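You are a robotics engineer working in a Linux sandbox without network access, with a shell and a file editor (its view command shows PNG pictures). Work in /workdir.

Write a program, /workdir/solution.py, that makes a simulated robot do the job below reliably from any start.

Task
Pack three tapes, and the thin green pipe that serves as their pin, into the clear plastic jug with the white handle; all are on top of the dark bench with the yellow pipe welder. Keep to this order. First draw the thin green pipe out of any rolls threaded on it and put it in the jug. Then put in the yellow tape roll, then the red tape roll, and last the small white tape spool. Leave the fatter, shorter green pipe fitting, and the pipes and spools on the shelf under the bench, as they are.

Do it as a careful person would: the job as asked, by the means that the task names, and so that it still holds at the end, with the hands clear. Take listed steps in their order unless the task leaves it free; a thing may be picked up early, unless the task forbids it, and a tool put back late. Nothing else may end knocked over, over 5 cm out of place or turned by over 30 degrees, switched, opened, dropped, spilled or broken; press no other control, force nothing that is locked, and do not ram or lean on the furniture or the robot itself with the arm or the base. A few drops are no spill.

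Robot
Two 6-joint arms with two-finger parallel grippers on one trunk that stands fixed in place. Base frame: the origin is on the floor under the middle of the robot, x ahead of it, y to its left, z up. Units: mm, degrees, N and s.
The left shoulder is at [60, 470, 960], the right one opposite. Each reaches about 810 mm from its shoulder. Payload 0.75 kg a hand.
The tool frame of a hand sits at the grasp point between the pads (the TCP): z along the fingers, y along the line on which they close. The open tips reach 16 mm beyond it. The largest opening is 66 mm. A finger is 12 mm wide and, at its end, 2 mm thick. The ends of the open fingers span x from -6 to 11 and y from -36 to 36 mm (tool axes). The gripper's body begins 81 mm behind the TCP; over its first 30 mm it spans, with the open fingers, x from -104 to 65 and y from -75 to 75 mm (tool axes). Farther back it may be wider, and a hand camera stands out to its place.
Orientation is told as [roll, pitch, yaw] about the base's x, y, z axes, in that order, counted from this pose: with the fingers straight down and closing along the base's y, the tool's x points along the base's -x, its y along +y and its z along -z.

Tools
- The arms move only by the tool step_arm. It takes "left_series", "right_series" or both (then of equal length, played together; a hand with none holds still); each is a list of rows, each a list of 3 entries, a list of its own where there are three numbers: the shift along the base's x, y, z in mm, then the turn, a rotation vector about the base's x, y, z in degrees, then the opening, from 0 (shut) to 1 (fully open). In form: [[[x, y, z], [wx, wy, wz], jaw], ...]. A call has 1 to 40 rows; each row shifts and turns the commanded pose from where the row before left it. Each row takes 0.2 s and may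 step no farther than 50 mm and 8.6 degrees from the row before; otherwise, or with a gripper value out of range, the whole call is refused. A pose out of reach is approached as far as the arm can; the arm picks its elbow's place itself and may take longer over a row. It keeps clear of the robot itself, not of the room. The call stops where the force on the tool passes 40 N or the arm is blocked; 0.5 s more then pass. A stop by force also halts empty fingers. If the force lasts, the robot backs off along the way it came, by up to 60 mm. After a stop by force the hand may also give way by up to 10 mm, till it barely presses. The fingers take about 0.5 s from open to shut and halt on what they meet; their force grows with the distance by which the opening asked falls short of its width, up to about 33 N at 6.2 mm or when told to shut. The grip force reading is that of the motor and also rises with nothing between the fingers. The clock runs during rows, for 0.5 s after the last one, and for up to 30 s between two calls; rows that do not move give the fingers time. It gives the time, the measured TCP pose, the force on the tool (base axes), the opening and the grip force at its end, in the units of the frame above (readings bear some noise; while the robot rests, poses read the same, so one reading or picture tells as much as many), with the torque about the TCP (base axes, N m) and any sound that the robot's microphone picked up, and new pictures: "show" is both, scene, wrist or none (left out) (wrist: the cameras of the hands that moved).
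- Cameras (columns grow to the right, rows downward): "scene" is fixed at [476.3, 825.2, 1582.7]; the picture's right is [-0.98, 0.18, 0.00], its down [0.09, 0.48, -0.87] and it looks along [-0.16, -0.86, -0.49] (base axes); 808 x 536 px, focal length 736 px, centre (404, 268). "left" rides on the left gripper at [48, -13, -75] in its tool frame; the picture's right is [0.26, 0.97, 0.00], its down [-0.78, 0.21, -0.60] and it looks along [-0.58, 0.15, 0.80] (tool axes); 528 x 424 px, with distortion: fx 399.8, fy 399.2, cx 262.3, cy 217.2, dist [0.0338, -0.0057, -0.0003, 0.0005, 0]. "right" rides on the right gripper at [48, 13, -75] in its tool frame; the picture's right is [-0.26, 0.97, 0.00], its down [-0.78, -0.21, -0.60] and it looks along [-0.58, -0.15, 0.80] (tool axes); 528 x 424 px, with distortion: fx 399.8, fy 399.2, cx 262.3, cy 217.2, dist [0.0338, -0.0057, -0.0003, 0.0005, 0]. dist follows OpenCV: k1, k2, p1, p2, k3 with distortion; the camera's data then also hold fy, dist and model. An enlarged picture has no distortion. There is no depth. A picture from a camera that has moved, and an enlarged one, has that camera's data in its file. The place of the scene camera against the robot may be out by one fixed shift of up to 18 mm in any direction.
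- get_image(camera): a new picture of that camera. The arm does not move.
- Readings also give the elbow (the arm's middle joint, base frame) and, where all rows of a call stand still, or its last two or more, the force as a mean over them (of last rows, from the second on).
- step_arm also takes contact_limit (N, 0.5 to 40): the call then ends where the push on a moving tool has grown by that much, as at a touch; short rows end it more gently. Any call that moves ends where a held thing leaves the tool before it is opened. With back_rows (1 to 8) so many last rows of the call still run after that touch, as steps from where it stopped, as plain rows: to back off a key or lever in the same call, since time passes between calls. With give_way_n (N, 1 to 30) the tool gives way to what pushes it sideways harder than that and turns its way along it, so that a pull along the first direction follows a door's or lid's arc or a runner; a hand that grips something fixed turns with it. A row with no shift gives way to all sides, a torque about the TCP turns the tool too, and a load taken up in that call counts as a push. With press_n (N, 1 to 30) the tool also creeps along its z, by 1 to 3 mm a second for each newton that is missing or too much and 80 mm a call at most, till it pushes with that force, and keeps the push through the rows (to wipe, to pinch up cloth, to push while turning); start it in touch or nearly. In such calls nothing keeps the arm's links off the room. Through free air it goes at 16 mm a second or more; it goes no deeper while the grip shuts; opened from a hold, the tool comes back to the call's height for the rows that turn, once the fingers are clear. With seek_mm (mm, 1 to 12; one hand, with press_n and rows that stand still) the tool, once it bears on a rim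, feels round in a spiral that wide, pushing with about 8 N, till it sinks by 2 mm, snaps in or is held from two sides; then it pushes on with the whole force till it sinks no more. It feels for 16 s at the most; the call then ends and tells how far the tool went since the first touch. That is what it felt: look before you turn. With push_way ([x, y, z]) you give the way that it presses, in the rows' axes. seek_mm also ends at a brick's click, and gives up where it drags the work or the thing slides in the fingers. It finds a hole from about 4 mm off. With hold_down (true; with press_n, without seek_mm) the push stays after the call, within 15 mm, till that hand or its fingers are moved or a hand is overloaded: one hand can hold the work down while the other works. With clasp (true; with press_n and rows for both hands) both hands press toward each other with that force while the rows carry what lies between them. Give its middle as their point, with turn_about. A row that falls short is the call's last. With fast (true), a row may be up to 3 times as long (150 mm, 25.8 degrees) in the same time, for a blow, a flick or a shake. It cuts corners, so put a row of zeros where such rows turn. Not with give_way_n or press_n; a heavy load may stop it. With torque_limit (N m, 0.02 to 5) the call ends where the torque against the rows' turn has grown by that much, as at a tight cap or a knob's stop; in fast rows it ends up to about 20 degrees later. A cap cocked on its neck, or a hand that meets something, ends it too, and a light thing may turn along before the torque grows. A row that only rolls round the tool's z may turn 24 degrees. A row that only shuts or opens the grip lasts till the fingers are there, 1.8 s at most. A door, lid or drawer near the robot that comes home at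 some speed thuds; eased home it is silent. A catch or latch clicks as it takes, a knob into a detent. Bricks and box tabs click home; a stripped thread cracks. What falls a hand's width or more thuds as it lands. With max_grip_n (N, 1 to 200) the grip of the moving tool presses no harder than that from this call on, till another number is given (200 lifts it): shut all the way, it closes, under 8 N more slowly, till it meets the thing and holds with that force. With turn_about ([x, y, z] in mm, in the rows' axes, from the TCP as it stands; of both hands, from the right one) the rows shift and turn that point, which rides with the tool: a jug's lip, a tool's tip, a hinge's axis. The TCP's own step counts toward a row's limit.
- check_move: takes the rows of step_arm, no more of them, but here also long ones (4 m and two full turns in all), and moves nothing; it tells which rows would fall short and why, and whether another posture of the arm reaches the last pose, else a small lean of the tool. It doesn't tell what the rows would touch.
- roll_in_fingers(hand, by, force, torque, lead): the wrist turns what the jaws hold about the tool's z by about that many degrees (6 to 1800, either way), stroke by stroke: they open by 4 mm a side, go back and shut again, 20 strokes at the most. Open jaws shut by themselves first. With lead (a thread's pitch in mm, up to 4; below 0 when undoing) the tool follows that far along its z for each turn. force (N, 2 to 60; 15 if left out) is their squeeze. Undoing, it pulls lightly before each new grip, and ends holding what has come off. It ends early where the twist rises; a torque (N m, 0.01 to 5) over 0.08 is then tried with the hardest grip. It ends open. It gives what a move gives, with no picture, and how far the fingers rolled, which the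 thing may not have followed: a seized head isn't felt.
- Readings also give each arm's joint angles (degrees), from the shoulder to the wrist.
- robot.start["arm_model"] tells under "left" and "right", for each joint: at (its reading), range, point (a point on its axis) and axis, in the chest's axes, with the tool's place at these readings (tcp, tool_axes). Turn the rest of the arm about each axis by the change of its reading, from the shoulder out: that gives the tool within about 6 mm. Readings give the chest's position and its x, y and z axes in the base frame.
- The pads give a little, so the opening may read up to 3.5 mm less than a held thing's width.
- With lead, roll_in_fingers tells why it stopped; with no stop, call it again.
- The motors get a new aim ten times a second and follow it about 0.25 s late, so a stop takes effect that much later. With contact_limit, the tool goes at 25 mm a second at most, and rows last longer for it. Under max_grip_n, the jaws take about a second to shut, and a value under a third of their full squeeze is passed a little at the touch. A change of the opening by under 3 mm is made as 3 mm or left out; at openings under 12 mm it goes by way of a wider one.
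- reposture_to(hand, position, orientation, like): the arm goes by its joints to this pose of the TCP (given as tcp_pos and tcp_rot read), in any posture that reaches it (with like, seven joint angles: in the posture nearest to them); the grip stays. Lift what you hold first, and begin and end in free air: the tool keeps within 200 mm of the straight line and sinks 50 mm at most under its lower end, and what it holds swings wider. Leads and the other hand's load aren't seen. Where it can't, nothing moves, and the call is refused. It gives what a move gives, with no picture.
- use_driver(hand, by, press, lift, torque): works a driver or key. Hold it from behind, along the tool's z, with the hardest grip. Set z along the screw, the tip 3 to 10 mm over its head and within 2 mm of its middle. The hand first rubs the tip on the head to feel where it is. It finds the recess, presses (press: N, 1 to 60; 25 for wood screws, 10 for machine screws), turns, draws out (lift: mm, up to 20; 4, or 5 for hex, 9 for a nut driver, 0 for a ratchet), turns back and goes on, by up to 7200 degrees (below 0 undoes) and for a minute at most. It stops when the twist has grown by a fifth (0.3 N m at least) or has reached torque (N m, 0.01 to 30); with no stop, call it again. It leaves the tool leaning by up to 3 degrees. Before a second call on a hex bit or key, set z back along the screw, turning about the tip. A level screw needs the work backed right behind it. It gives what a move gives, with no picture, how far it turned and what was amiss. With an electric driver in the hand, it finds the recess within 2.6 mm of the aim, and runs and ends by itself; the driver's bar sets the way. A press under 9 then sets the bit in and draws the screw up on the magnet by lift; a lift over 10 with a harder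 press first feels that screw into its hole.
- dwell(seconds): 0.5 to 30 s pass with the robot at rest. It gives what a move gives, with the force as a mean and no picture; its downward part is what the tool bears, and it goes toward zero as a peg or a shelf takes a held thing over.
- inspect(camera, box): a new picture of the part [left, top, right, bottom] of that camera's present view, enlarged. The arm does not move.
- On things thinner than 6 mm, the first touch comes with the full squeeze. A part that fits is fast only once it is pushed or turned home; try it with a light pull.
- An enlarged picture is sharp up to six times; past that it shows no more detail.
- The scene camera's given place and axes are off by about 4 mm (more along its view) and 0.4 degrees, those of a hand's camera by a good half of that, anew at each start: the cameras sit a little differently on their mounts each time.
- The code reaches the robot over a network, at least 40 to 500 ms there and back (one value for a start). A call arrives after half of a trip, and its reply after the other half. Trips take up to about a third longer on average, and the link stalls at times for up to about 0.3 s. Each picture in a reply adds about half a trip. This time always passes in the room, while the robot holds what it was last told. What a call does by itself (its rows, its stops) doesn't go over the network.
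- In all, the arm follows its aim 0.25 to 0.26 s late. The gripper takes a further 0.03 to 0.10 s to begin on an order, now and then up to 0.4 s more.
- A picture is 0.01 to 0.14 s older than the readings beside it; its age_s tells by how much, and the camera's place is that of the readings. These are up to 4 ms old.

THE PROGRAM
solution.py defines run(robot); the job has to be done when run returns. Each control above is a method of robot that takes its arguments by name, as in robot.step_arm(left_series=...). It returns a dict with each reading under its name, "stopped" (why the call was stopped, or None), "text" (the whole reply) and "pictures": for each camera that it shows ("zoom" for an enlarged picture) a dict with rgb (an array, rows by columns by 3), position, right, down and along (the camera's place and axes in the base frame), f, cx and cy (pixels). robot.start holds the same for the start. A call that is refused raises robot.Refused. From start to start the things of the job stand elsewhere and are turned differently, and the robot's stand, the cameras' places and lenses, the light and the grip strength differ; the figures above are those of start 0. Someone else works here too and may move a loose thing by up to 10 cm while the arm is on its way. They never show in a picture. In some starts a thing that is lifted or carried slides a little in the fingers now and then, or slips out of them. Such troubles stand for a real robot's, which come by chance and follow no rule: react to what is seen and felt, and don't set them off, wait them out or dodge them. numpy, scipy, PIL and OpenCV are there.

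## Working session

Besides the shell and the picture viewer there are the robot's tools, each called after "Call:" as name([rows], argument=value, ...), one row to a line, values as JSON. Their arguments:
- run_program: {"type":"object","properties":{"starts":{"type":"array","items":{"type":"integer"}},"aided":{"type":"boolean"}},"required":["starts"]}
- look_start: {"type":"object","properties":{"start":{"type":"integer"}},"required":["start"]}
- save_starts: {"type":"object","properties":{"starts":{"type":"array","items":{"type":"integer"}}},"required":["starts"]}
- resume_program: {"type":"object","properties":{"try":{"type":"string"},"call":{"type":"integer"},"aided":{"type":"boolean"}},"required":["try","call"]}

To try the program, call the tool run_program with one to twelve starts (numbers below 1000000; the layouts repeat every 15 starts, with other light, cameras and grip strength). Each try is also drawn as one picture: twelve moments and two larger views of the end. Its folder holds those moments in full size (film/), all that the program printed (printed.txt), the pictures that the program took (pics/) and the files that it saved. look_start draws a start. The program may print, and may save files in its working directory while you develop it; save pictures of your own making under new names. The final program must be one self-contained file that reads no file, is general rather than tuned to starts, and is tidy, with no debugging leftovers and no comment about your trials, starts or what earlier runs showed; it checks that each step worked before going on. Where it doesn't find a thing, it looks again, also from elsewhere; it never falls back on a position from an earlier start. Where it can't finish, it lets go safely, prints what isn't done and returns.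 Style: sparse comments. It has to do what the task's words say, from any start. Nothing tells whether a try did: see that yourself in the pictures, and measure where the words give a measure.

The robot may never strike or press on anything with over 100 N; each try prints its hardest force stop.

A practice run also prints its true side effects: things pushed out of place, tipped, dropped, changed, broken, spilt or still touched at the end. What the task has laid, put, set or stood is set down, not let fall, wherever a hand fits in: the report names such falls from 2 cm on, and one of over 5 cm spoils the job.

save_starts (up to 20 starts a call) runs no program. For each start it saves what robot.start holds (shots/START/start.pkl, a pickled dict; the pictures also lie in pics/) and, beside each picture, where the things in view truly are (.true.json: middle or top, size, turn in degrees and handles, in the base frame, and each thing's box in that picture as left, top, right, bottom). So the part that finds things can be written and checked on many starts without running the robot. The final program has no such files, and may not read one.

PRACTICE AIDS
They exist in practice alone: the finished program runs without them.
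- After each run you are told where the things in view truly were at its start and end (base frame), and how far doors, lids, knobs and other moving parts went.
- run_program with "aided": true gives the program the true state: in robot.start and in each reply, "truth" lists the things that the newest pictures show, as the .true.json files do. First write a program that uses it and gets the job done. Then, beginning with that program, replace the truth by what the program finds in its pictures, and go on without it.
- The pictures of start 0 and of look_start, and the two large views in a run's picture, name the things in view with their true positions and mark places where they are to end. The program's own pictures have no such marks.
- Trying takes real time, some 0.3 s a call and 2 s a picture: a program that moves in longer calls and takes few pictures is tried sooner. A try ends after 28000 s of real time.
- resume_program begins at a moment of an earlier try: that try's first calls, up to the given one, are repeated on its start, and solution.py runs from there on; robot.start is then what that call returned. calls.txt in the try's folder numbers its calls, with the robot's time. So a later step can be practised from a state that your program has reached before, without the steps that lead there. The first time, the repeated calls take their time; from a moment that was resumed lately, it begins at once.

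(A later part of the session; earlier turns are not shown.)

```bash
cd /workdir; python3 -c "
import json,pickle
for s in range(20):
    st=pickle.load(open(f'shots/{s}/start.pkl','rb'))
    print('---',s,'L',st['left_tcp_pos'],'R',st['right_tcp_pos'],st['right_tcp_rot'],'cam',st['pictures']['scene']['position'],st['pictures']['scene']['f'], st['pictures']['right']['f'], st['right_gripper_width'])
    for t in json.load(open(f'shots/{s}/pics/000_scene.true.json'))['things']:
        if t['name'] in ('insulating tape',) and t.get('centre',[0,0,0])[2]==885: continue
        print('  ',t['name'],{k:v for k,v in t.items() if k not in ('name','box','tilt','foot_top_z','size')}, t.get('size') if s<2 else '')
" | cut -c1-200; cat shots/2/pics/000_scene.true.json
```

```text
--- 0 L [300.8, 470.0, 1194.6] R [279.7, -218.0, 1197.9] [-0.4, 0.3, 0.0] cam [ 476.3  825.2 1582.7] 736.3 399.8 65.9
   short water pipe {'centre': [438.0, -190.0, 915.0], 'yaw': -90.0} [20.0, 20.0, 110.0]
   plastic jug {'centre': [447.0, 54.0, 935.0], 'yaw': -93.0, 'handles': [[444.0, -18.0, 945.0]]} [161.0, 117.0, 150.0]
   insulating tape {'centre': [440.0, -190.0, 904.0], 'yaw': 90.0} [62.0, 62.0, 19.0]
   thread tape {'centre': [438.0, -190.0, 868.0], 'yaw': 90.0} [56.0, 56.0, 16.0]
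   pipe socket fitting {'centre': [488.0, -350.0, 908.0], 'yaw': -90.0} [40.0, 40.0, 76.0]
--- 1 L [301.2, 469.8, 1194.5] R [288.0, -206.8, 1197.7] [-0.4, 0.3, 0.1] cam [ 462.4  800.9 1552.2] 736.3 399.8 66.0
   short water pipe {'centre': [388.0, -140.0, 915.0], 'yaw': -90.0} [20.0, 20.0, 110.0]
   plastic jug {'centre': [382.0, 140.0, 935.0], 'yaw': 48.0, 'handles': [[430.0, 194.0, 945.0]]} [161.0, 117.0, 150.0]
   insulating tape {'centre': [390.0, -140.0, 904.0], 'yaw': 90.0} [62.0, 62.0, 19.0]
   thread tape {'centre': [388.0, -140.0, 868.0], 'yaw': 90.0} [56.0, 56.0, 16.0]
   pipe socket fitting {'centre': [438.0, -300.0, 908.0], 'yaw': -90.0} [40.0, 40.0, 76.0]
   plumbing rag {'centre': [362.0, -499.0, 869.0], 'corners': [[302.0, -459.0, 861.0], [328.0, -547.0, 876.0], [406.0, -550.0, 861.0], [411.0, -451.0, 861.0]], 'top_z': 886.0, 'own_corners': [[361.0, 
   pipe welder {'centre': [558.0, -50.0, 906.0], 'yaw': -90.0} [300.0, 120.0, 92.0]
--- 2 L [301.0, 469.8, 1194.1] R [282.6, -214.9, 1197.4] [-0.5, 0.3, 0.0] cam [-160.3 -266.2 1595.6] 735.7 399.8 65.9
   short water pipe {'centre': [438.0, -140.0, 915.0], 'yaw': -90.0} 
   plastic jug {'centre': [437.0, 53.0, 935.0], 'yaw': 156.0, 'handles': [[371.0, 83.0, 945.0]]} 
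   insulating tape {'centre': [440.0, -140.0, 904.0], 'yaw': 90.0} 
   thread tape {'centre': [438.0, -140.0, 868.0], 'yaw': 90.0} 
   pipe socket fitting {'centre': [488.0, -300.0, 908.0], 'yaw': -90.0} 
--- 3 L [301.1, 470.0, 1193.8] R [282.5, -214.2, 1197.1] [-0.5, 0.4, 0.1] cam [ 772.3  391.9 1750. ] 736.3 399.8 66.0
   short water pipe {'centre': [438.0, -140.0, 915.0], 'yaw': -90.0} 
   plastic jug {'centre': [407.0, 80.0, 935.0], 'yaw': 82.0, 'handles': [[417.0, 152.0, 945.0]]} 
   insulating tape {'centre': [440.0, -140.0, 904.0], 'yaw': 90.0} 
   thread tape {'centre': [438.0, -140.0, 868.0], 'yaw': 90.0} 
   pipe socket fitting {'centre': [488.0, -300.0, 908.0], 'yaw': -90.0} 
--- 4 L [300.8, 470.4, 1194.3] R [281.8, -310.1, 1198.1] [-0.3, 0.4, 0.1] cam [ 253.1   39.2 1934.5] 736.3 399.8 66.0
   short water pipe {'centre': [439.0, -190.0, 915.0], 'yaw': -90.0} 
   plastic jug {'centre': [437.0, -55.0, 935.0], 'yaw': 94.0, 'handles': [[432.0, 17.0, 945.0]]} 
   insulating tape {'centre': [440.0, -190.0, 904.0], 'yaw': 90.0} 
   thread tape {'centre': [438.0, -190.0, 868.0], 'yaw': 90.0} 
   pipe socket fitting {'centre': [488.0, -350.0, 908.0], 'yaw': -90.0} 
   plumbing rag {'centre': [412.0, -548.0, 869.0], 'corners': [[352.0, -509.0, 861.0], [378.0, -597.0, 876.0], [457.0, -600.0, 861.0], [461.0, -501.0, 861.0]], 'top_z': 886.0, 'own_corners': [[411.0, 
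--- 5 L [301.1, 470.4, 1191.5] R [251.4, -144.1, 1197.0] [-0.5, 0.4, 0.1] cam [-539.5 -593.1 1327.8] 736.3 399.8 66.0
   short water pipe {'centre': [488.0, -140.0, 915.0], 'yaw': -90.0} 
   plastic jug {'centre': [461.0, 33.0, 935.0], 'yaw': 8.0, 'handles': [[533.0, 43.0, 945.0]]} 
   insulating tape {'centre': [490.0, -140.0, 904.0], 'yaw': 90.0} 
   thread tape {'centre': [488.0, -140.0, 868.0], 'yaw': 90.0} 
   pipe socket fitting {'centre': [538.0, -300.0, 908.0], 'yaw': -90.0} 
--- 6 L [300.6, 469.8, 1195.2] R [295.6, -296.6, 1198.1] [-0.3, 0.3, 0.1] cam [-491.  -598.5 1681.5] 736.3 399.8 65.9
   short water pipe {'centre': [338.0, -140.0, 915.0], 'yaw': -90.0} 
   plastic jug {'centre': [335.0, 30.0, 935.0], 'yaw': 144.0, 'handles': [[276.0, 72.0, 945.0]]} 
   insulating tape {'centre': [340.0, -140.0, 904.0], 'yaw': 90.0} 
   thread tape {'centre': [338.0, -140.0, 868.0], 'yaw': 90.0} 
   pipe socket fitting {'centre': [388.0, -300.0, 908.0], 'yaw': -90.0} 
   plumbing rag {'centre': [312.0, -499.0, 869.0], 'corners': [[252.0, -459.0, 861.0], [278.0, -547.0, 876.0], [356.0, -550.0, 861.0], [361.0, -451.0, 861.0]], 'top_z': 886.0, 'own_corners': [[311.0, 
   tile wedges drawer {'centre': [633.0, -300.0, 1400.0], 'handles': [[511.0, -300.0, 1403.0]], 'moves': 'slides', 'axis': [-1.0, 0.0, 0.0], 'now': 0.0, 'shut_open': [0.0, 179.0]} 
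   hose seals drawer {'centre': [633.0, -100.0, 1400.0], 'handles': [[511.0, -100.0, 1403.0]], 'moves': 'slides', 'axis': [-1.0, 0.0, 0.0], 'now': 0.0, 'shut_open': [0.0, 179.0]} 
   cold clips drawer {'centre': [633.0, -300.0, 1485.0], 'handles': [[511.0, -300.0, 1488.0]], 'moves': 'slides', 'axis': [-1.0, 0.0, 0.0], 'now': 0.0, 'shut_open': [0.0, 179.0]} 
   spare elbows drawer {'centre': [633.0, -500.0, 1400.0], 'handles': [[511.0, -500.0, 1403.0]], 'moves': 'slides', 'axis': [-1.0, 0.0, 0.0], 'now': 0.0, 'shut_open': [0.0, 179.0]} 
--- 7 L [300.8, 470.5, 1195.0] R [279.1, -218.6, 1197.6] [-0.4, 0.3, 0.0] cam [-205.9 -399.3 1284.9] 688.3 399.8 65.9
   short water pipe {'centre': [488.0, -140.0, 915.0], 'yaw': -90.0} 
   plastic jug {'centre': [483.0, 160.0, 935.0], 'yaw': 66.0, 'handles': [[512.0, 226.0, 945.0]]} 
   insulating tape {'centre': [490.0, -140.0, 904.0], 'yaw': 90.0} 
   thread tape {'centre': [488.0, -140.0, 868.0], 'yaw': 90.0} 
   pipe socket fitting {'centre': [538.0, -300.0, 908.0], 'yaw': -90.0} 
--- 8 L [301.1, 470.2, 1193.2] R [280.5, -216.5, 1197.4] [-0.4, 0.3, 0.0] cam [-577.7 -401.4 1708. ] 736.3 399.8 65.9
   short water pipe {'centre': [388.0, -140.0, 915.0], 'yaw': -90.0} 
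   plastic jug {'centre': [370.0, 59.0, 935.0], 'yaw': 95.0, 'handles': [[365.0, 131.0, 945.0]]} 
   insulating tape {'centre': [390.0, -140.0, 904.0], 'yaw': 90.0} 
   thread tape {'centre': [388.0, -140.0, 868.0], 'yaw': 90.0} 
   pipe socket fitting {'centre': [438.0, -300.0, 908.0], 'yaw': -90.0} 
   plumbing rag {'centre': [362.0, -499.0, 869.0], 'corners': [[302.0, -459.0, 861.0], [328.0, -547.0, 876.0], [406.0, -550.0, 861.0], [411.0, -451.0, 861.0]], 'top_z': 886.0, 'own_corners': [[361.0, 
--- 9 L [300.9, 470.0, 1193.8] R [292.9, -199.1, 1197.5] [-0.3, 0.4, 0.1] cam [-102.1  931.3 1879.4] 736.3 399.8 65.9
   short water pipe {'centre': [388.0, -140.0, 915.0], 'yaw': -90.0} 
   plastic jug {'centre': [377.0, 113.0, 935.0], 'yaw': 56.0, 'handles': [[418.0, 173.0, 945.0]]} 
   insulating tape {'centre': [390.0, -140.0, 904.0], 'yaw': 90.0} 
   thread tape {'centre': [388.0, -140.0, 868.0], 'yaw': 90.0} 
   pipe socket fitting {'centre': [438.0, -300.0, 908.0], 'yaw': -90.0} 
   pipe welder {'centre': [558.0, -50.0, 906.0], 'yaw': -90.0} 
   hose seals drawer {'centre': [683.0, -100.0, 1400.0], 'handles': [[561.0, -100.0, 1403.0]], 'moves': 'slides', 'axis': [-1.0, 0.0, 0.0], 'now': 0.0, 'shut_open': [0.0, 179.0]} 
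   plumbing rag {'centre': [362.0, -499.0, 869.0], 'corners': [[302.0, -459.0, 861.0], [328.0, -547.0, 876.0], [406.0, -550.0, 861.0], [411.0, -451.0, 861.0]], 'top_z': 886.0, 'own_corners': [[361.0, 
   tile wedges drawer {'centre': [683.0, -300.0, 1400.0], 'handles': [[561.0, -300.0, 1403.0]], 'moves': 'slides', 'axis': [-1.0, 0.0, 0.0], 'now': 0.0, 'shut_open': [0.0, 179.0]} 
--- 10 L [300.8, 470.2, 1194.1] R [292.6, -199.4, 1197.8] [-0.4, 0.3, 0.1] cam [-136.9 -473.2 1543. ] 645.9 399.8 66.0
   short water pipe {'centre': [338.0, -140.0, 915.0], 'yaw': -90.0} 
   plastic jug {'centre': [319.0, 196.0, 935.0], 'yaw': 94.0, 'handles': [[314.0, 268.0, 945.0]]} 
   insulating tape {'centre': [340.0, -140.0, 904.0], 'yaw': 90.0} 
   thread tape {'centre': [338.0, -140.0, 868.0], 'yaw': 90.0} 
   pipe socket fitting {'centre': [388.0, -300.0, 908.0], 'yaw': -90.0} 
   hose seals drawer {'centre': [633.0, -100.0, 1400.0], 'handles': [[511.0, -100.0, 1403.0]], 'moves': 'slides', 'axis': [-1.0, 0.0, 0.0], 'now': 0.0, 'shut_open': [0.0, 179.0]} 
   pipe welder {'centre': [508.0, -50.0, 906.0], 'yaw': -90.0} 
   pipe welder switch {'centre': [450.0, 75.0, 903.0], 'handles': [[441.0, 75.0, 899.0]], 'moves': 'turns', 'axis': [0.0, 1.0, 0.0], 'pivot': [465.0, 75.0, 910.0], 'now': -0.0, 'shut_open': [0.0, 50.0
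   plumbing rag {'centre': [312.0, -499.0, 869.0], 'corners': [[252.0, -459.0, 861.0], [278.0, -547.0, 876.0], [356.0, -550.0, 861.0], [361.0, -451.0, 861.0]], 'top_z': 886.0, 'own_corners': [[311.0, 
--- 11 L [300.9, 470.0, 1195.3] R [287.5, -207.6, 1197.7] [-0.5, 0.3, 0.0] cam [ 642.2  115.8 1895.2] 730.6 399.8 65.9
   short water pipe {'centre': [388.0, -190.0, 915.0], 'yaw': -90.0} 
   plastic jug {'centre': [405.0, 96.0, 935.0], 'yaw': -77.0, 'handles': [[421.0, 26.0, 945.0]]} 
   insulating tape {'centre': [390.0, -190.0, 904.0], 'yaw': 90.0} 
   thread tape {'centre': [388.0, -190.0, 868.0], 'yaw': 90.0} 
   pipe socket fitting {'centre': [438.0, -350.0, 908.0], 'yaw': -90.0} 
   pipe welder {'centre': [558.0, -100.0, 906.0], 'yaw': -90.0} 
   pipe welder switch {'centre': [500.0, 25.0, 903.0], 'handles': [[491.0, 25.0, 899.0]], 'moves': 'turns', 'axis': [0.0, 1.0, 0.0], 'pivot': [515.0, 25.0, 910.0], 'now': -0.0, 'shut_open': [0.0, 50.0
   hose seals drawer {'centre': [683.0, -150.0, 1400.0], 'handles': [[561.0, -150.0, 1403.0]], 'moves': 'slides', 'axis': [-1.0, 0.0, 0.0], 'now': 0.0, 'shut_open': [0.0, 179.0]} 
--- 12 L [300.5, 470.6, 1194.3] R [277.8, -220.6, 1197.9] [-0.3, 0.3, 0.1] cam [ 637.   166.5 1870.7] 734.3 399.8 66.0
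   short water pipe {'centre': [439.0, -140.0, 915.0], 'yaw': -90.0} 
   plastic jug {'centre': [427.0, 169.0, 935.0], 'yaw': -3.0, 'handles': [[499.0, 166.0, 945.0]]} 
   insulating tape {'centre': [440.0, -140.0, 904.0], 'yaw': 90.0} 
   thread tape {'centre': [438.0, -140.0, 868.0], 'yaw': 90.0} 
   pipe socket fitting {'centre': [488.0, -300.0, 908.0], 'yaw': -90.0} 
--- 13 L [300.4, 470.1, 1193.9] R [264.4, -236.4, 1197.9] [-0.4, 0.3, 0.1] cam [ 204.4 -891.2 1662.4] 736.3 399.8 65.9
   short water pipe {'centre': [489.0, -140.0, 915.0], 'yaw': -90.0} 
   plastic jug {'centre': [479.0, -31.0, 935.0], 'yaw': 5.0, 'handles': [[551.0, -24.0, 945.0]]} 
   insulating tape {'centre': [490.0, -140.0, 904.0], 'yaw': 90.0} 
   thread tape {'centre': [488.0, -140.0, 868.0], 'yaw': 90.0} 
   pipe socket fitting {'centre': [538.0, -300.0, 908.0], 'yaw': -90.0} 
--- 14 L [300.8, 470.2, 1195.0] R [274.7, -225.1, 1197.8] [-0.3, 0.2, 0.0] cam [  80.8 -565.8 2009.4] 736.3 399.8 66.0
   short water pipe {'centre': [488.0, -140.0, 915.0], 'yaw': -90.0} 
   plastic jug {'centre': [467.0, 50.0, 935.0], 'yaw': 81.0, 'handles': [[478.0, 121.0, 945.0]]} 
   insulating tape {'centre': [490.0, -140.0, 904.0], 'yaw': 90.0} 
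   thread tape {'centre': [488.0, -140.0, 868.0], 'yaw': 90.0} 
   pipe socket fitting {'centre': [538.0, -300.0, 908.0], 'yaw': -90.0} 
--- 15 L [300.9, 470.0, 1194.7] R [277.6, -220.3, 1197.7] [-0.4, 0.4, 0.0] cam [ 653.3   30.5 1902.5] 736.3 399.8 66.0
   short water pipe {'centre': [438.0, -190.0, 915.0], 'yaw': -90.0} 
   plastic jug {'centre': [447.0, 54.0, 935.0], 'yaw': -93.0, 'handles': [[444.0, -18.0, 945.0]]} 
   insulating tape {'centre': [440.0, -190.0, 904.0], 'yaw': 90.0} 
   thread tape {'centre': [438.0, -190.0, 868.0], 'yaw': 90.0} 
   pipe socket fitting {'centre': [488.0, -350.0, 908.0], 'yaw': -90.0} 
--- 16 L [300.9, 469.9, 1194.3] R [272.5, -226.7, 1197.8] [-0.4, 0.3, 0.0] cam [  49.1  654.7 1665.7] 702.9 399.8 65.9
   short water pipe {'centre': [388.0, -140.0, 915.0], 'yaw': -90.0} 
   plastic jug {'centre': [382.0, 140.0, 935.0], 'yaw': 48.0, 'handles': [[430.0, 194.0, 945.0]]} 
   insulating tape {'centre': [390.0, -140.0, 904.0], 'yaw': 90.0} 
   thread tape {'centre': [388.0, -140.0, 868.0], 'yaw': 90.0} 
   pipe socket fitting {'centre': [438.0, -300.0, 908.0], 'yaw': -90.0} 
   plumbing rag {'centre': [362.0, -499.0, 869.0], 'corners': [[302.0, -459.0, 861.0], [328.0, -547.0, 876.0], [406.0, -550.0, 861.0], [411.0, -451.0, 861.0]], 'top_z': 886.0, 'own_corners': [[361.0, 
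--- 17 L [300.7, 469.9, 1193.9] R [285.5, -210.9, 1197.6] [-0.5, 0.3, -0.1] cam [ 669.5  189.9 1866.2] 736.3 399.8 66.0
   short water pipe {'centre': [438.0, -140.0, 915.0], 'yaw': -90.0} 
   plastic jug {'centre': [437.0, 53.0, 935.0], 'yaw': 156.0, 'handles': [[371.0, 83.0, 945.0]]} 
   insulating tape {'centre': [440.0, -140.0, 904.0], 'yaw': 90.0} 
   thread tape {'centre': [438.0, -140.0, 868.0], 'yaw': 90.0} 
   pipe socket fitting {'centre': [488.0, -300.0, 908.0], 'yaw': -90.0} 
--- 18 L [301.1, 470.2, 1194.3] R [301.1, -188.0, 1197.3] [-0.4, 0.3, 0.1] cam [ 743.   385.2 1789. ] 736.3 399.8 66.1
   short water pipe {'centre': [438.0, -140.0, 915.0], 'yaw': -90.0} 
   plastic jug {'centre': [407.0, 80.0, 935.0], 'yaw': 82.0, 'handles': [[417.0, 152.0, 945.0]]} 
   insulating tape {'centre': [440.0, -140.0, 904.0], 'yaw': 90.0} 
   thread tape {'centre': [438.0, -140.0, 868.0], 'yaw': 90.0} 
   pipe socket fitting {'centre': [488.0, -300.0, 908.0], 'yaw': -90.0} 
--- 19 L [301.0, 470.4, 1193.9] R [306.0, -285.8, 1197.8] [-0.3, 0.5, 0.0] cam [  24.1  142.2 1868. ] 647.8 399.8 66.1
   short water pipe {'centre': [438.0, -190.0, 915.0], 'yaw': -90.0} 
   plastic jug {'centre': [437.0, -55.0, 935.0], 'yaw': 94.0, 'handles': [[432.0, 17.0, 945.0]]} 
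   insulating tape {'centre': [440.0, -190.0, 904.0], 'yaw': 90.0} 
   thread tape {'centre': [438.0, -190.0, 868.0], 'yaw': 90.0} 
   pipe socket fitting {'centre': [488.0, -350.0, 908.0], 'yaw': -90.0} 
   plumbing rag {'centre': [412.0, -549.0, 869.0], 'corners': [[352.0, -509.0, 861.0], [378.0, -597.0, 876.0], [456.0, -600.0, 861.0], [461.0, -501.0, 861.0]], 'top_z': 886.0, 'own_corners': [[411.0, 
{"time_s": 0.0, "things": [{"name": "short water pipe", "centre": [438.0, -140.0, 915.0], "size": [20.0, 20.0, 110.0], "yaw": -90.0, "tilt": 0, "foot_top_z": [860.0, 970.0], "box": [603, 393, 631, 444]}, {"name": "plastic jug", "centre": [437.0, 53.0, 935.0], "size": [161.0, 117.0, 150.0], "yaw": 156.0, "tilt": 0, "foot_top_z": [860.0, 1010.0], "handles": [[371.0, 83.0, 945.0]], "box": [417, 272, 538, 417]}, {"name": "insulating tape", "centre": [440.0, -140.0, 904.0], "size": [62.0, 62.0, 19.0], "yaw": 90.0, "tilt": 0, "foot_top_z": [895.0, 914.0], "box": [584, 412, 641, 464]}, {"name": "insulating tape", "centre": [440.0, -140.0, 885.0], "size": [62.0, 62.0, 19.0], "yaw": 90.0, "tilt": 0, "foot_top_z": [876.0, 895.0], "box": [582, 432, 637, 475]}, {"name": "thread tape", "centre": [438.0, -140.0, 868.0], "size": [56.0, 56.0, 16.0], "yaw": 90.0, "tilt": 0, "foot_top_z": [860.0, 876.0], "box": [581, 455, 628, 482]}, {"name": "pipe socket fitting", "centre": [488.0, -300.0, 908.0], "size": [40.0, 40.0, 76.0], "yaw": -90.0, "tilt": 0, "foot_top_z": [870.0, 946.0], "box": [749, 437, 797, 488]}]}
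```

```bash
cd /workdir; cat > solution.py <<'E'
import numpy as np, cv2, pickle
def run(robot):
    tr = robot.start.get("truth")
    print(tr)
    out = {}
    for t in tr:
        if t["name"] in ("plastic jug", "insulating tape") and "box" in t:
            print(t)
    s = robot.start["pictures"]["scene"]
    def proj(p):
        d = np.array(p) - s["position"]
        return s["cx"] + s["f"] * d @ s["right"] / (d @ s["along"]), s["cy"] + s["f"] * d @ s["down"] / (d @ s["along"]), s["f"] / (d @ s["along"])
    items = {"hand": (np.array(robot.start["right_tcp_pos"]) + [0, 0, 50], 110)}
    for t in tr:
        if t["name"] == "plastic jug": items["jug"] = (t["centre"], 110)
        if t["name"] == "short water pipe": items["pipe"] = (t["centre"], 75)
    for k, (p, r) in items.items():
        u, v, m = proj(p)
        box = [int(max(0, u - 1.3 * r * m)), int(max(0, v - r * m)), int(min(807, u + 1.3 * r * m)), int(min(535, v + r * m))]
        try:
            z = robot.inspect(camera="scene", box=box)
        except robot.Refused as e:
            print(k, box, e); continue
        print(k, box, z["text"], {a: b for a, b in z["pictures"]["zoom"].items() if a != "rgb"}, z["pictures"]["zoom"]["rgb"].shape)
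    r = robot.check_move(right_series=[[[200, 400, -200], [0, 0, 0], 1]])
    print(r["text"])
    r = robot.step_arm(right_series=[[[10, 0, -10], [0, 0, 0], 1]] * 5, show="wrist")
    print(r["text"]); print(r.keys())
    r = robot.inspect(camera="right", box=[250, 80, 420, 220])
    print(r["text"], {a: b for a, b in r["pictures"]["zoom"].items() if a != "rgb"}, r["pictures"]["zoom"]["rgb"].shape)
E
```

```text
(no output)
```

Call:
run_program(starts=[7], aided=true)

```text
start 7: the program ran to its end; ended at 2 s after 6 calls; force stops 0; side effects: none; picture: runs/002_start7/film.png
truly, at the start (base frame, mm): short water pipe middle [488.0, -140.0, 915.0], turned -90.0 degrees; plastic jug middle [483.0, 160.0, 935.0], turned 66.0 degrees; insulating tape middle [490.0, -140.0, 904.0], turned 90.0 degrees; insulating tape middle [490.0, -140.0, 885.0], turned 90.0 degrees; thread tape middle [488.0, -140.0, 868.0], turned 90.0 degrees; pipe socket fitting middle [538.0, -300.0, 908.0], turned -90.0 degrees
truly, at the end (base frame, mm): short water pipe middle [488.0, -140.0, 915.0], turned -90.0 degrees; plastic jug middle [483.0, 160.0, 935.0], turned 66.0 degrees; insulating tape middle [490.0, -140.0, 904.0], turned 90.0 degrees; insulating tape middle [490.0, -140.0, 885.0], turned 90.0 degrees; thread tape middle [488.0, -140.0, 868.0], turned 90.0 degrees; pipe socket fitting middle [538.0, -300.0, 908.0], turned -90.0 degrees; plumbing rag middle [462.0, -499.0, 869.0], its own corners [[461.0, -448.0, 861.0], [458.0, -454.0, 862.0], [437.0, -464.0, 861.0], [425.0, -457.0, 861.0]], 28% lying open
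3, 1284.9]), 'right': array([ 0.6371, -0.7708,  0.    ]), 'down': array([-0.1862, -0.1539, -0.9704]), 'along': array([ 0.748 ,  0.6182, -0.2415]), 'f': 1201.7, 'cx': 102.6, 'cy': 467.9, 'age_s': 0.05} (536, 808, 3)
pipe [533, 370, 708, 505] 3.97 times; it has an f, cx and cy of its own {'position': array([-205.9, -399.3, 1284.9]), 'right': array([ 0.6371, -0.7708,  0.    ]), 'down': array([-0.1862, -0.1539, -0.9704]), 'along': array([ 0.748 ,  0.6182, -0.2415]), 'f': 2732.7, 'cx': -455.6, 'cy': -405.0, 'age_s': 0.047} (536, 808, 3)
jug [305, 279, 513, 439] 3.35 times; it has an f, cx and cy of its own {'position': array([-205.9, -399.3, 1284.9]), 'right': array([ 0.6371, -0.7708,  0.    ]), 'down': array([-0.1862, -0.1539, -0.9704]), 'along': array([ 0.748 ,  0.6182, -0.2415]), 'f': 2305.7, 'cx': 387.2, 'cy': -36.9, 'age_s': 0.02} (536, 808, 3)
right hand would fall short: row 1 (row 1: joint 5 at its end (1 is at the shoulder); short by 325.0 mm and 0.0 degrees; no clear posture reaches the last pose from here)
time_s: 2.1
left_tcp_pos: [300.8, 470.5, 1195.0]
left_tcp_rot: [0.0, 0.4, 0.0]
left_wrist_force: [1.0, -0.9, 0.3]
left_moment: [0.03, 0.0, -0.01]
left_gripper_width: 65.9
left_grasp_force: 0.1
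left_joint angles: [-0.1, -16.4, 0.0, 80.7, 0.0, 116.2, -0.2]
left_elbow: [31.8, 470.2, 1265.1]
right_tcp_pos: [325.6, -220.0, 1153.6]
right_tcp_rot: [0.1, -0.3, 0.0]
right_wrist_force: [1.5, 1.8, 7.8]
right_moment: [-0.19, 0.35, 0.02]
right_gripper_width: 65.9
right_grasp_force: 0.0
right_joint angles: [43.3, 4.0, 0.0, 66.8, -0.1, 108.9, 43.2]
right_elbow: [118.9, -414.9, 1255.0]
right joints allow a turn about the tool's z of: [130.0, -210.0]
chest position: [0.1, 0.0, 960.0]
chest axes: [[1.0, 0.0, 0.0], [0.0, 1.0, 0.0], [0.0, 0.0, 1.0]]
dict_keys(['stopped', 'text', 'time_s', 'left_tcp_pos', 'left_tcp_rot', 'left_wrist_force', 'left_moment', 'left_gripper_width', 'left_grasp_force', 'left_joint angles', 'left_elbow', 'right_tcp_pos', 'right_tcp_rot', 'right_wrist_force', 'right_moment', 'right_gripper_width', 'right_grasp_force', 'right_joint angles', 'right_elbow', "right joints allow a turn about the tool's z of", 'chest position', 'chest axes', 'truth', 'pictures'])
3.04 times; it has an f, cx and cy of its own {'position': array([ 278. , -206.2, 1227.8]), 'right': array([0.2548, 0.967 , 0.003 ]), 'down': array([ 0.7733, -0.2055,  0.5999]), 'along': array([ 0.5807, -0.1506, -0.8001]), 'f': 1216.8, 'cx': 44.0, 'cy': 416.3, 'age_s': 0.027} (425, 528, 3)
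```

```bash
cd /workdir; ls -R runs/002_start7; head -c 2500 runs/002_start7/printed.txt; cat runs/002_start7/calls.txt
```

```text
runs/002_start7:
calls.txt
film
film.png
pics
printed.txt
solution.py

runs/002_start7/film:
00_0s.png
01_0s.png
02_0s.png
03_0s.png
04_0s.png
05_0s.png
06_2s.png
07_2s.png
08_2s.png
09_2s.png
10_2s.png
11_2s.png

runs/002_start7/pics:
000_left.json
000_left.png
000_right.json
000_right.png
000_scene.json
000_scene.png
001_zoom.json
001_zoom.png
002_zoom.json
002_zoom.png
003_zoom.json
003_zoom.png
005_right.json
005_right.png
006_zoom.json
006_zoom.png
[{'name': 'short water pipe', 'centre': [488.0, -140.0, 915.0], 'size': [20.0, 20.0, 110.0], 'yaw': -90.0, 'tilt': 0, 'foot_top_z': [860.0, 970.0]}, {'name': 'plastic jug', 'centre': [483.0, 160.0, 935.0], 'size': [161.0, 117.0, 150.0], 'yaw': 66.0, 'tilt': 0, 'foot_top_z': [860.0, 1010.0], 'handles': [[512.0, 226.0, 945.0]]}, {'name': 'insulating tape', 'centre': [490.0, -140.0, 904.0], 'size': [62.0, 62.0, 19.0], 'yaw': 90.0, 'tilt': 0, 'foot_top_z': [895.0, 914.0]}, {'name': 'insulating tape', 'centre': [490.0, -140.0, 885.0], 'size': [62.0, 62.0, 19.0], 'yaw': 90.0, 'tilt': 0, 'foot_top_z': [876.0, 895.0]}, {'name': 'thread tape', 'centre': [488.0, -140.0, 868.0], 'size': [56.0, 56.0, 16.0], 'yaw': 90.0, 'tilt': 0, 'foot_top_z': [860.0, 876.0]}, {'name': 'pipe socket fitting', 'centre': [538.0, -300.0, 908.0], 'size': [40.0, 40.0, 76.0], 'yaw': -90.0, 'tilt': 0, 'foot_top_z': [870.0, 946.0]}]
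hand [442, 0, 807, 307] 1.75 times; it has an f, cx and cy of its own {'position': array([-205.9, -399.3, 1284.9]), 'right': array([ 0.6371, -0.7708,  0.    ]), 'down': array([-0.1862, -0.1539, -0.9704]), 'along': array([ 0.748 ,  0.6182, -0.2415]), 'f': 1201.7, 'cx': 102.6, 'cy': 467.9, 'age_s': 0.05} (536, 808, 3)
pipe [533, 370, 708, 505] 3.97 times; it has an f, cx and cy of its own {'position': array([-205.9, -399.3, 1284.9]), 'right': array([ 0.6371, -0.7708,  0.    ]), 'down': array([-0.1862, -0.1539, -0.9704]), 'along': array([ 0.748 ,  0.6182, -0.2415]), 'f': 2732.7, 'cx': -455.6, 'cy': -405.0, 'age_s': 0.047} (536, 808, 3)
jug [305, 279, 513, 439] 3.35 times; it has an f, cx and cy of its own {'position': array([-205.9, -399.3, 1284.9]), 'right': array([ 0.6371, -0.7708,  0.    ]), 'down': array([-0.1862, -0.1539, -0.9704]), 'along': array([ 0.748 ,  0.6182, -0.2415]), 'f': 2305.7, 'cx': 387.2, 'cy': -36.9, 'age_s': 0.02} (536, 808, 3)
right hand would fall short: row 1 (row 1: joint 5 at its end (1 is at the shoulder); short by 325.0 mm and 0.0 degrees; no clear posture reaches the last pose from here)
time_s: 2.1
left_tcp_pos: [300.8, 470.5, 1195.0]
left_tcp_rot: [0.0, 0.4, 0.0]
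left_wrist_force: [1.0, -0.9, 0.3]
left_moment: [0.03, 0.0, -0.01]
left_gripper_width: 65.9
left_grasp_force: 0.1
left_joint angles: [-0.1, -16.4, 0.0, 80.7, 0.0, 116.2, -0.2]
left_elbow: [31.8, 470.2, 1265.1]
right_tcp_pos: [325.6, -220.0, 1153.6]
right_tcp_rot: [0.1, -0.3, 0.0]
right_wrist_force: [1.5, 1.8, 7.8]
right_moment: [-0.19, 0.35, 0.02]
right_gripper_width: 65.9
righ1 0.1 s inspect
2 0.2 s inspect
3 0.3 s inspect
4 0.5 s check_move
5 2.1 s step_arm
6 2.2 s inspect
```

```bash
cd /workdir; cat > mont.py <<'E'
import sys
from PIL import Image
def mont(files, out, cols=2, scale=1.0):
    ims=[Image.open(f).convert('RGB') for f in files]
    ims=[i.resize((int(i.width*scale),int(i.height*scale)),Image.LANCZOS) if scale!=1 else i for i in ims]
    w=max(i.width for i in ims); h=max(i.height for i in ims)
    M=Image.new('RGB',(w*cols,h*((len(ims)+cols-1)//cols)))
    for k,i in enumerate(ims): M.paste(i,((k%cols)*w,(k//cols)*h))
    M.save(out)
if __name__=='__main__':
    mont(sys.argv[4:],sys.argv[1],int(sys.argv[2]),float(sys.argv[3]))
E
python3 mont.py tmp/m.png 2 1 runs/002_start7/pics/00{1,2,3,6}_zoom.png
```

```text
(no output)
```

View /workdir/tmp/m.png

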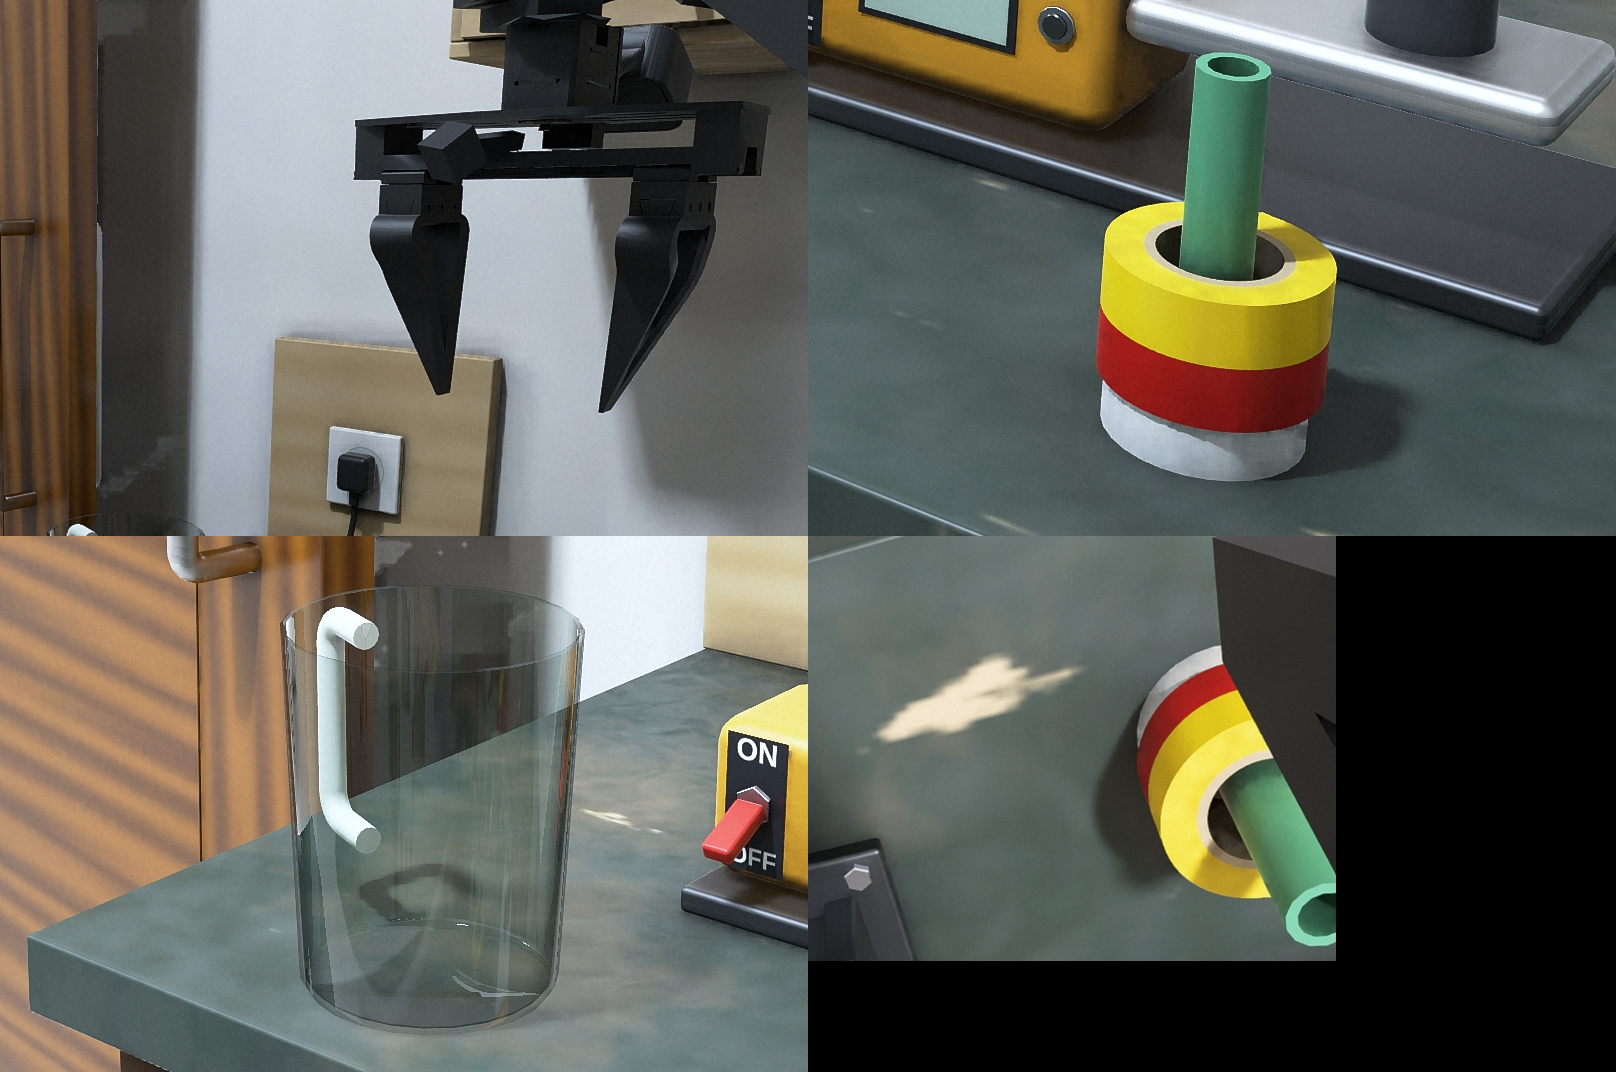

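```bash
cd /workdir; cat > lib0.py <<'E'
import numpy as np, cv2, pickle, time
from scipy.spatial.transform import Rotation as Rot
DOWN = np.diag([-1.0, 1.0, -1.0])
SH = {"left": np.array([60, 470, 960.]), "right": np.array([60, -470, 960.])}
def unit(v):
    v = np.asarray(v, float); return v / np.linalg.norm(v)
def rv(v): return Rot.from_rotvec(np.radians(v)).as_matrix()
def vec(R): return np.degrees(Rot.from_matrix(R).as_rotvec())
def ori(head, tilt, spin=0):
    """fingers lean by tilt toward heading head; spin about the fingers"""
    return rv([0, 0, head]) @ rv([0, -tilt, 0]) @ rv([0, 0, spin]) @ DOWN
class Arm:
    def __init__(s, robot, side):
        s.r, s.side, s.jaw = robot, side, 1.0
        s.last = robot.start
    def pose(s):
        l = s.last
        return np.array(l[s.side + "_tcp_pos"]), Rot.from_euler("xyz", l[s.side + "_tcp_rot"], degrees=True).as_matrix() @ DOWN
    def step(s, rows, **kw):
        s.last = s.r.step_arm(**{s.side + "_series": rows}, **kw)
        l = s.last
        print(s.side[0], "t", l["time_s"], l[s.side + "_tcp_pos"], l[s.side + "_tcp_rot"], "F", l[s.side + "_wrist_force"], "w", l[s.side + "_gripper_width"], l[s.side + "_grasp_force"], l["stopped"] or "")
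        return l
    def go(s, p, R=None, v=25, w=6, **kw):
        p0, R0 = s.pose()
        d = np.asarray(p, float) - p0
        a = vec(R @ R0.T) if R is not None else np.zeros(3)
        n = int(max(1, np.ceil(np.linalg.norm(d) / v), np.ceil(np.linalg.norm(a) / w)))
        n = min(n, 40)
        return s.step([[(d / n).tolist(), (a / n).tolist(), s.jaw]] * n, **kw)
    def settle(s, p, R=None, n=2, **kw):
        for _ in range(n): s.go(p, R, **kw)
    def grip(s, mm, **kw):
        s.jaw = float(np.clip(mm / 66, 0, 1))
        return s.step([[[0, 0, 0], [0, 0, 0], s.jaw]] * 2, **kw)
    def head(s, p):
        d = np.asarray(p)[:2] - SH[s.side][:2]
        return np.degrees(np.arctan2(d[1], d[0]))
def things(rep):
    out = {}
    for t in rep["truth"]:
        out.setdefault(t["name"], []).append(t)
    return out
def jug_axis(t):
    a = np.radians(t["yaw"]); return np.array(t["centre"]) - 22 * np.array([np.cos(a), np.sin(a), 0])
E
cat > exp1.py <<'E'
def run(robot):
    A = Arm(robot, "right")
    T = things(robot.start)
    P = np.array(T["short water pipe"][0]["centre"]); J = jug_axis(T["plastic jug"][0])
    h = A.head(P)
    R = ori(h, 0)
    A.settle([P[0], P[1], 1050], R, show="both")
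    A.settle([P[0], P[1], 990], R, show="both")
    A.settle([P[0], P[1], 960], R, show="both")
    A.grip(0, show="both")
    A.go([P[0], P[1], 1040], R, show="both")
    A.go([P[0], P[1], 1130], R, show="both")
    A.settle([J[0], J[1], 1130], ori(A.head(J), 15), show="both")
    A.settle([J[0], J[1], 1080], ori(A.head(J), 15), show="both")
    A.grip(40, show="both")
    print(A.last["text"]); print(A.last["truth"])
    A.go([P[0], P[1], 1100], R)
    u = np.array([-np.sin(np.radians(h)), np.cos(np.radians(h)), 0])
    G = P + 24 * u
    A.grip(34)
    A.settle([G[0], G[1], 960], R, show="both")
    A.settle([G[0], G[1], 918], R, show="both")
    A.grip(0, show="both")
    A.go([G[0], G[1], 1060], R, show="both")
    G = J + 15 * u
    A.settle([G[0], G[1], 1060], ori(A.head(J), 10), show="both")
    A.settle([G[0], G[1], 1010], ori(A.head(J), 10), show="both")
    A.grip(25, show="both")
    print(A.last["text"]); print(A.last["truth"])
    A.go([G[0], G[1], 1100], ori(A.head(J), 15), show="both")
E
cat lib0.py exp1.py > solution.py
```

```text
(no output)
```

Call:
run_program(starts=[4], aided=true)

```text
start 4: the program ran to its end; ended at 48 s after 28 calls; force stops 0; side effects: none; picture: runs/003_start4/film.png
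truly, at the start (base frame, mm): short water pipe middle [439.0, -190.0, 915.0], turned -90.0 degrees; plastic jug middle [437.0, -55.0, 935.0], turned 94.0 degrees; insulating tape middle [440.0, -190.0, 904.0], turned 90.0 degrees; insulating tape middle [440.0, -190.0, 885.0], turned 90.0 degrees; thread tape middle [438.0, -190.0, 868.0], turned 90.0 degrees; pipe socket fitting middle [488.0, -350.0, 908.0], turned -90.0 degrees; plumbing rag middle [412.0, -548.0, 869.0], its own corners [[411.0, -498.0, 861.0], [408.0, -504.0, 862.0], [387.0, -514.0, 861.0], [376.0, -507.0, 861.0]], 28% lying open
truly, at the end (base frame, mm): short water pipe middle [456.0, -52.0, 919.0], turned -84.0 degrees; plastic jug middle [443.0, -44.0, 935.0], turned 95.0 degrees; insulating tape middle [457.0, -52.0, 909.0], turned 95.0 degrees; insulating tape middle [455.0, -52.0, 890.0], turned 95.0 degrees; thread tape middle [456.0, -52.0, 872.0], turned 94.0 degrees; pipe welder switch middle [550.0, 25.0, 903.0], turned to -0.0 degrees (shut 0.0, open 50.0); pipe welder middle [608.0, -100.0, 906.0], turned -90.0 degrees; pipe socket fitting middle [488.0, -350.0, 908.0], turned -90.0 degrees; hose seals drawer middle [733.0, -150.0, 1400.0], slid to 0.0 (shut 0.0, open 179.0); pipe welder cord middle [747.0, 106.0, 877.0]
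truly, parts that move: pipe welder switch turns from 0 (shut) to 50 (open) degrees: -0 at the start, -0 to -0 on the way, -0 at the end; hose seals drawer slides from 0 (shut) to 179 (open) mm: 0 at the start, 0 to 0 on the way, 0 at the end
.9, 1004.7] [0.0, -9.1, 46.2] F [-0.7, -1.4, -8.2] w 0.0 19.0 
r t 45.5 [428.7, -63.6, 1009.9] [0.0, -9.8, 46.2] F [16.7, 16.7, 3.9] w 25.2 0.1 
time_s: 45.5
left_tcp_pos: [301.2, 470.2, 1194.3]
left_tcp_rot: [-0.1, 0.3, -0.1]
left_wrist_force: [-0.8, 0.0, 0.5]
left_mean force: [-0.04, -0.01, -0.07]
left_moment: [-0.01, -0.05, 0.01]
left_gripper_width: 66.0
left_grasp_force: 0.0
left_joint angles: [-0.1, -16.5, 0.0, 81.0, 0.1, 115.9, -0.2]
left_elbow: [32.0, 470.0, 1265.0]
right_tcp_pos: [428.7, -63.6, 1009.9]
right_tcp_rot: [0.0, -9.8, 46.2]
right_wrist_force: [16.7, 16.7, 3.9]
right_mean force: [12.29, 12.92, 1.28]
right_moment: [-0.23, 0.22, 0.05]
right_gripper_width: 25.2
right_grasp_force: 0.1
right_joint angles: [47.9, 33.9, 0.0, 50.3, -0.3, 86.2, 1.6]
right_elbow: [205.0, -308.9, 1176.0]
right joints allow a turn about the tool's z of: [170.0, -170.0]
chest position: [-0.1, 0.1, 959.8]
chest axes: [[1.0, 0.0, 0.0], [0.0, 1.0, 0.0], [0.0, 0.0, 1.0]]
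[{'name': 'short water pipe', 'centre': [456.0, -52.0, 919.0], 'size': [20.0, 20.0, 110.0], 'yaw': -84.0, 'tilt': 0, 'foot_top_z': [864.0, 974.0]}, {'name': 'plastic jug', 'centre': [443.0, -44.0, 935.0], 'size': [161.0, 117.0, 150.0], 'yaw': 95.0, 'tilt': 0, 'foot_top_z': [860.0, 1010.0], 'handles': [[437.0, 28.0, 945.0]]}, {'name': 'insulating tape', 'centre': [457.0, -52.0, 909.0], 'size': [62.0, 62.0, 19.0], 'yaw': 95.0, 'tilt': 1, 'foot_top_z': [899.0, 918.0]}, {'name': 'insulating tape', 'centre': [455.0, -52.0, 890.0], 'size': [62.0, 62.0, 19.0], 'yaw': 95.0, 'tilt': 1, 'foot_top_z': [880.0, 899.0]}, {'name': 'thread tape', 'centre': [456.0, -52.0, 872.0], 'size': [56.0, 56.0, 16.0], 'yaw': 94.0, 'tilt': 1, 'foot_top_z': [864.0, 881.0]}, {'name': 'pipe welder switch', 'centre': [550.0, 25.0, 903.0], 'handles': [[541.0, 25.0, 899.0]], 'moves': 'turns', 'axis': [0.0, 1.0, 0.0], 'pivot': [565.0, 25.0, 910.0], 'now': -0.0, 'shut_open': [0.0, 50.0]}, {'name': 'pipe welder', 'centre': [608.0, -100.0, 906.0], 'size': [300.0, 120.0, 92.0], 'yaw': -90.0, 'tilt': 0, 'foot_top_z': [860.0, 952.0]}, {'name': 'pipe socket fitting', 'centre': [488.0, -350.0, 908.0], 'size': [40.0, 40.0, 76.0], 'yaw': -90.0, 'tilt': 0, 'foot_top_z': [870.0, 946.0]}, {'name': 'pipe welder cord', 'centre': [747.0, 106.0, 877.0], 'corners': [[608.0, 50.0, 900.0], [608.0, 50.0, 900.0], [864.0, 130.0, 932.0], [864.0, 130.0, 924.0]], 'top_z': 940.0}]
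r t 47.5 [428.5, -64.5, 1116.1] [0.4, -16.7, 46.0] F [-17.5, -17.9, -13.8] w 25.2 0.1
```

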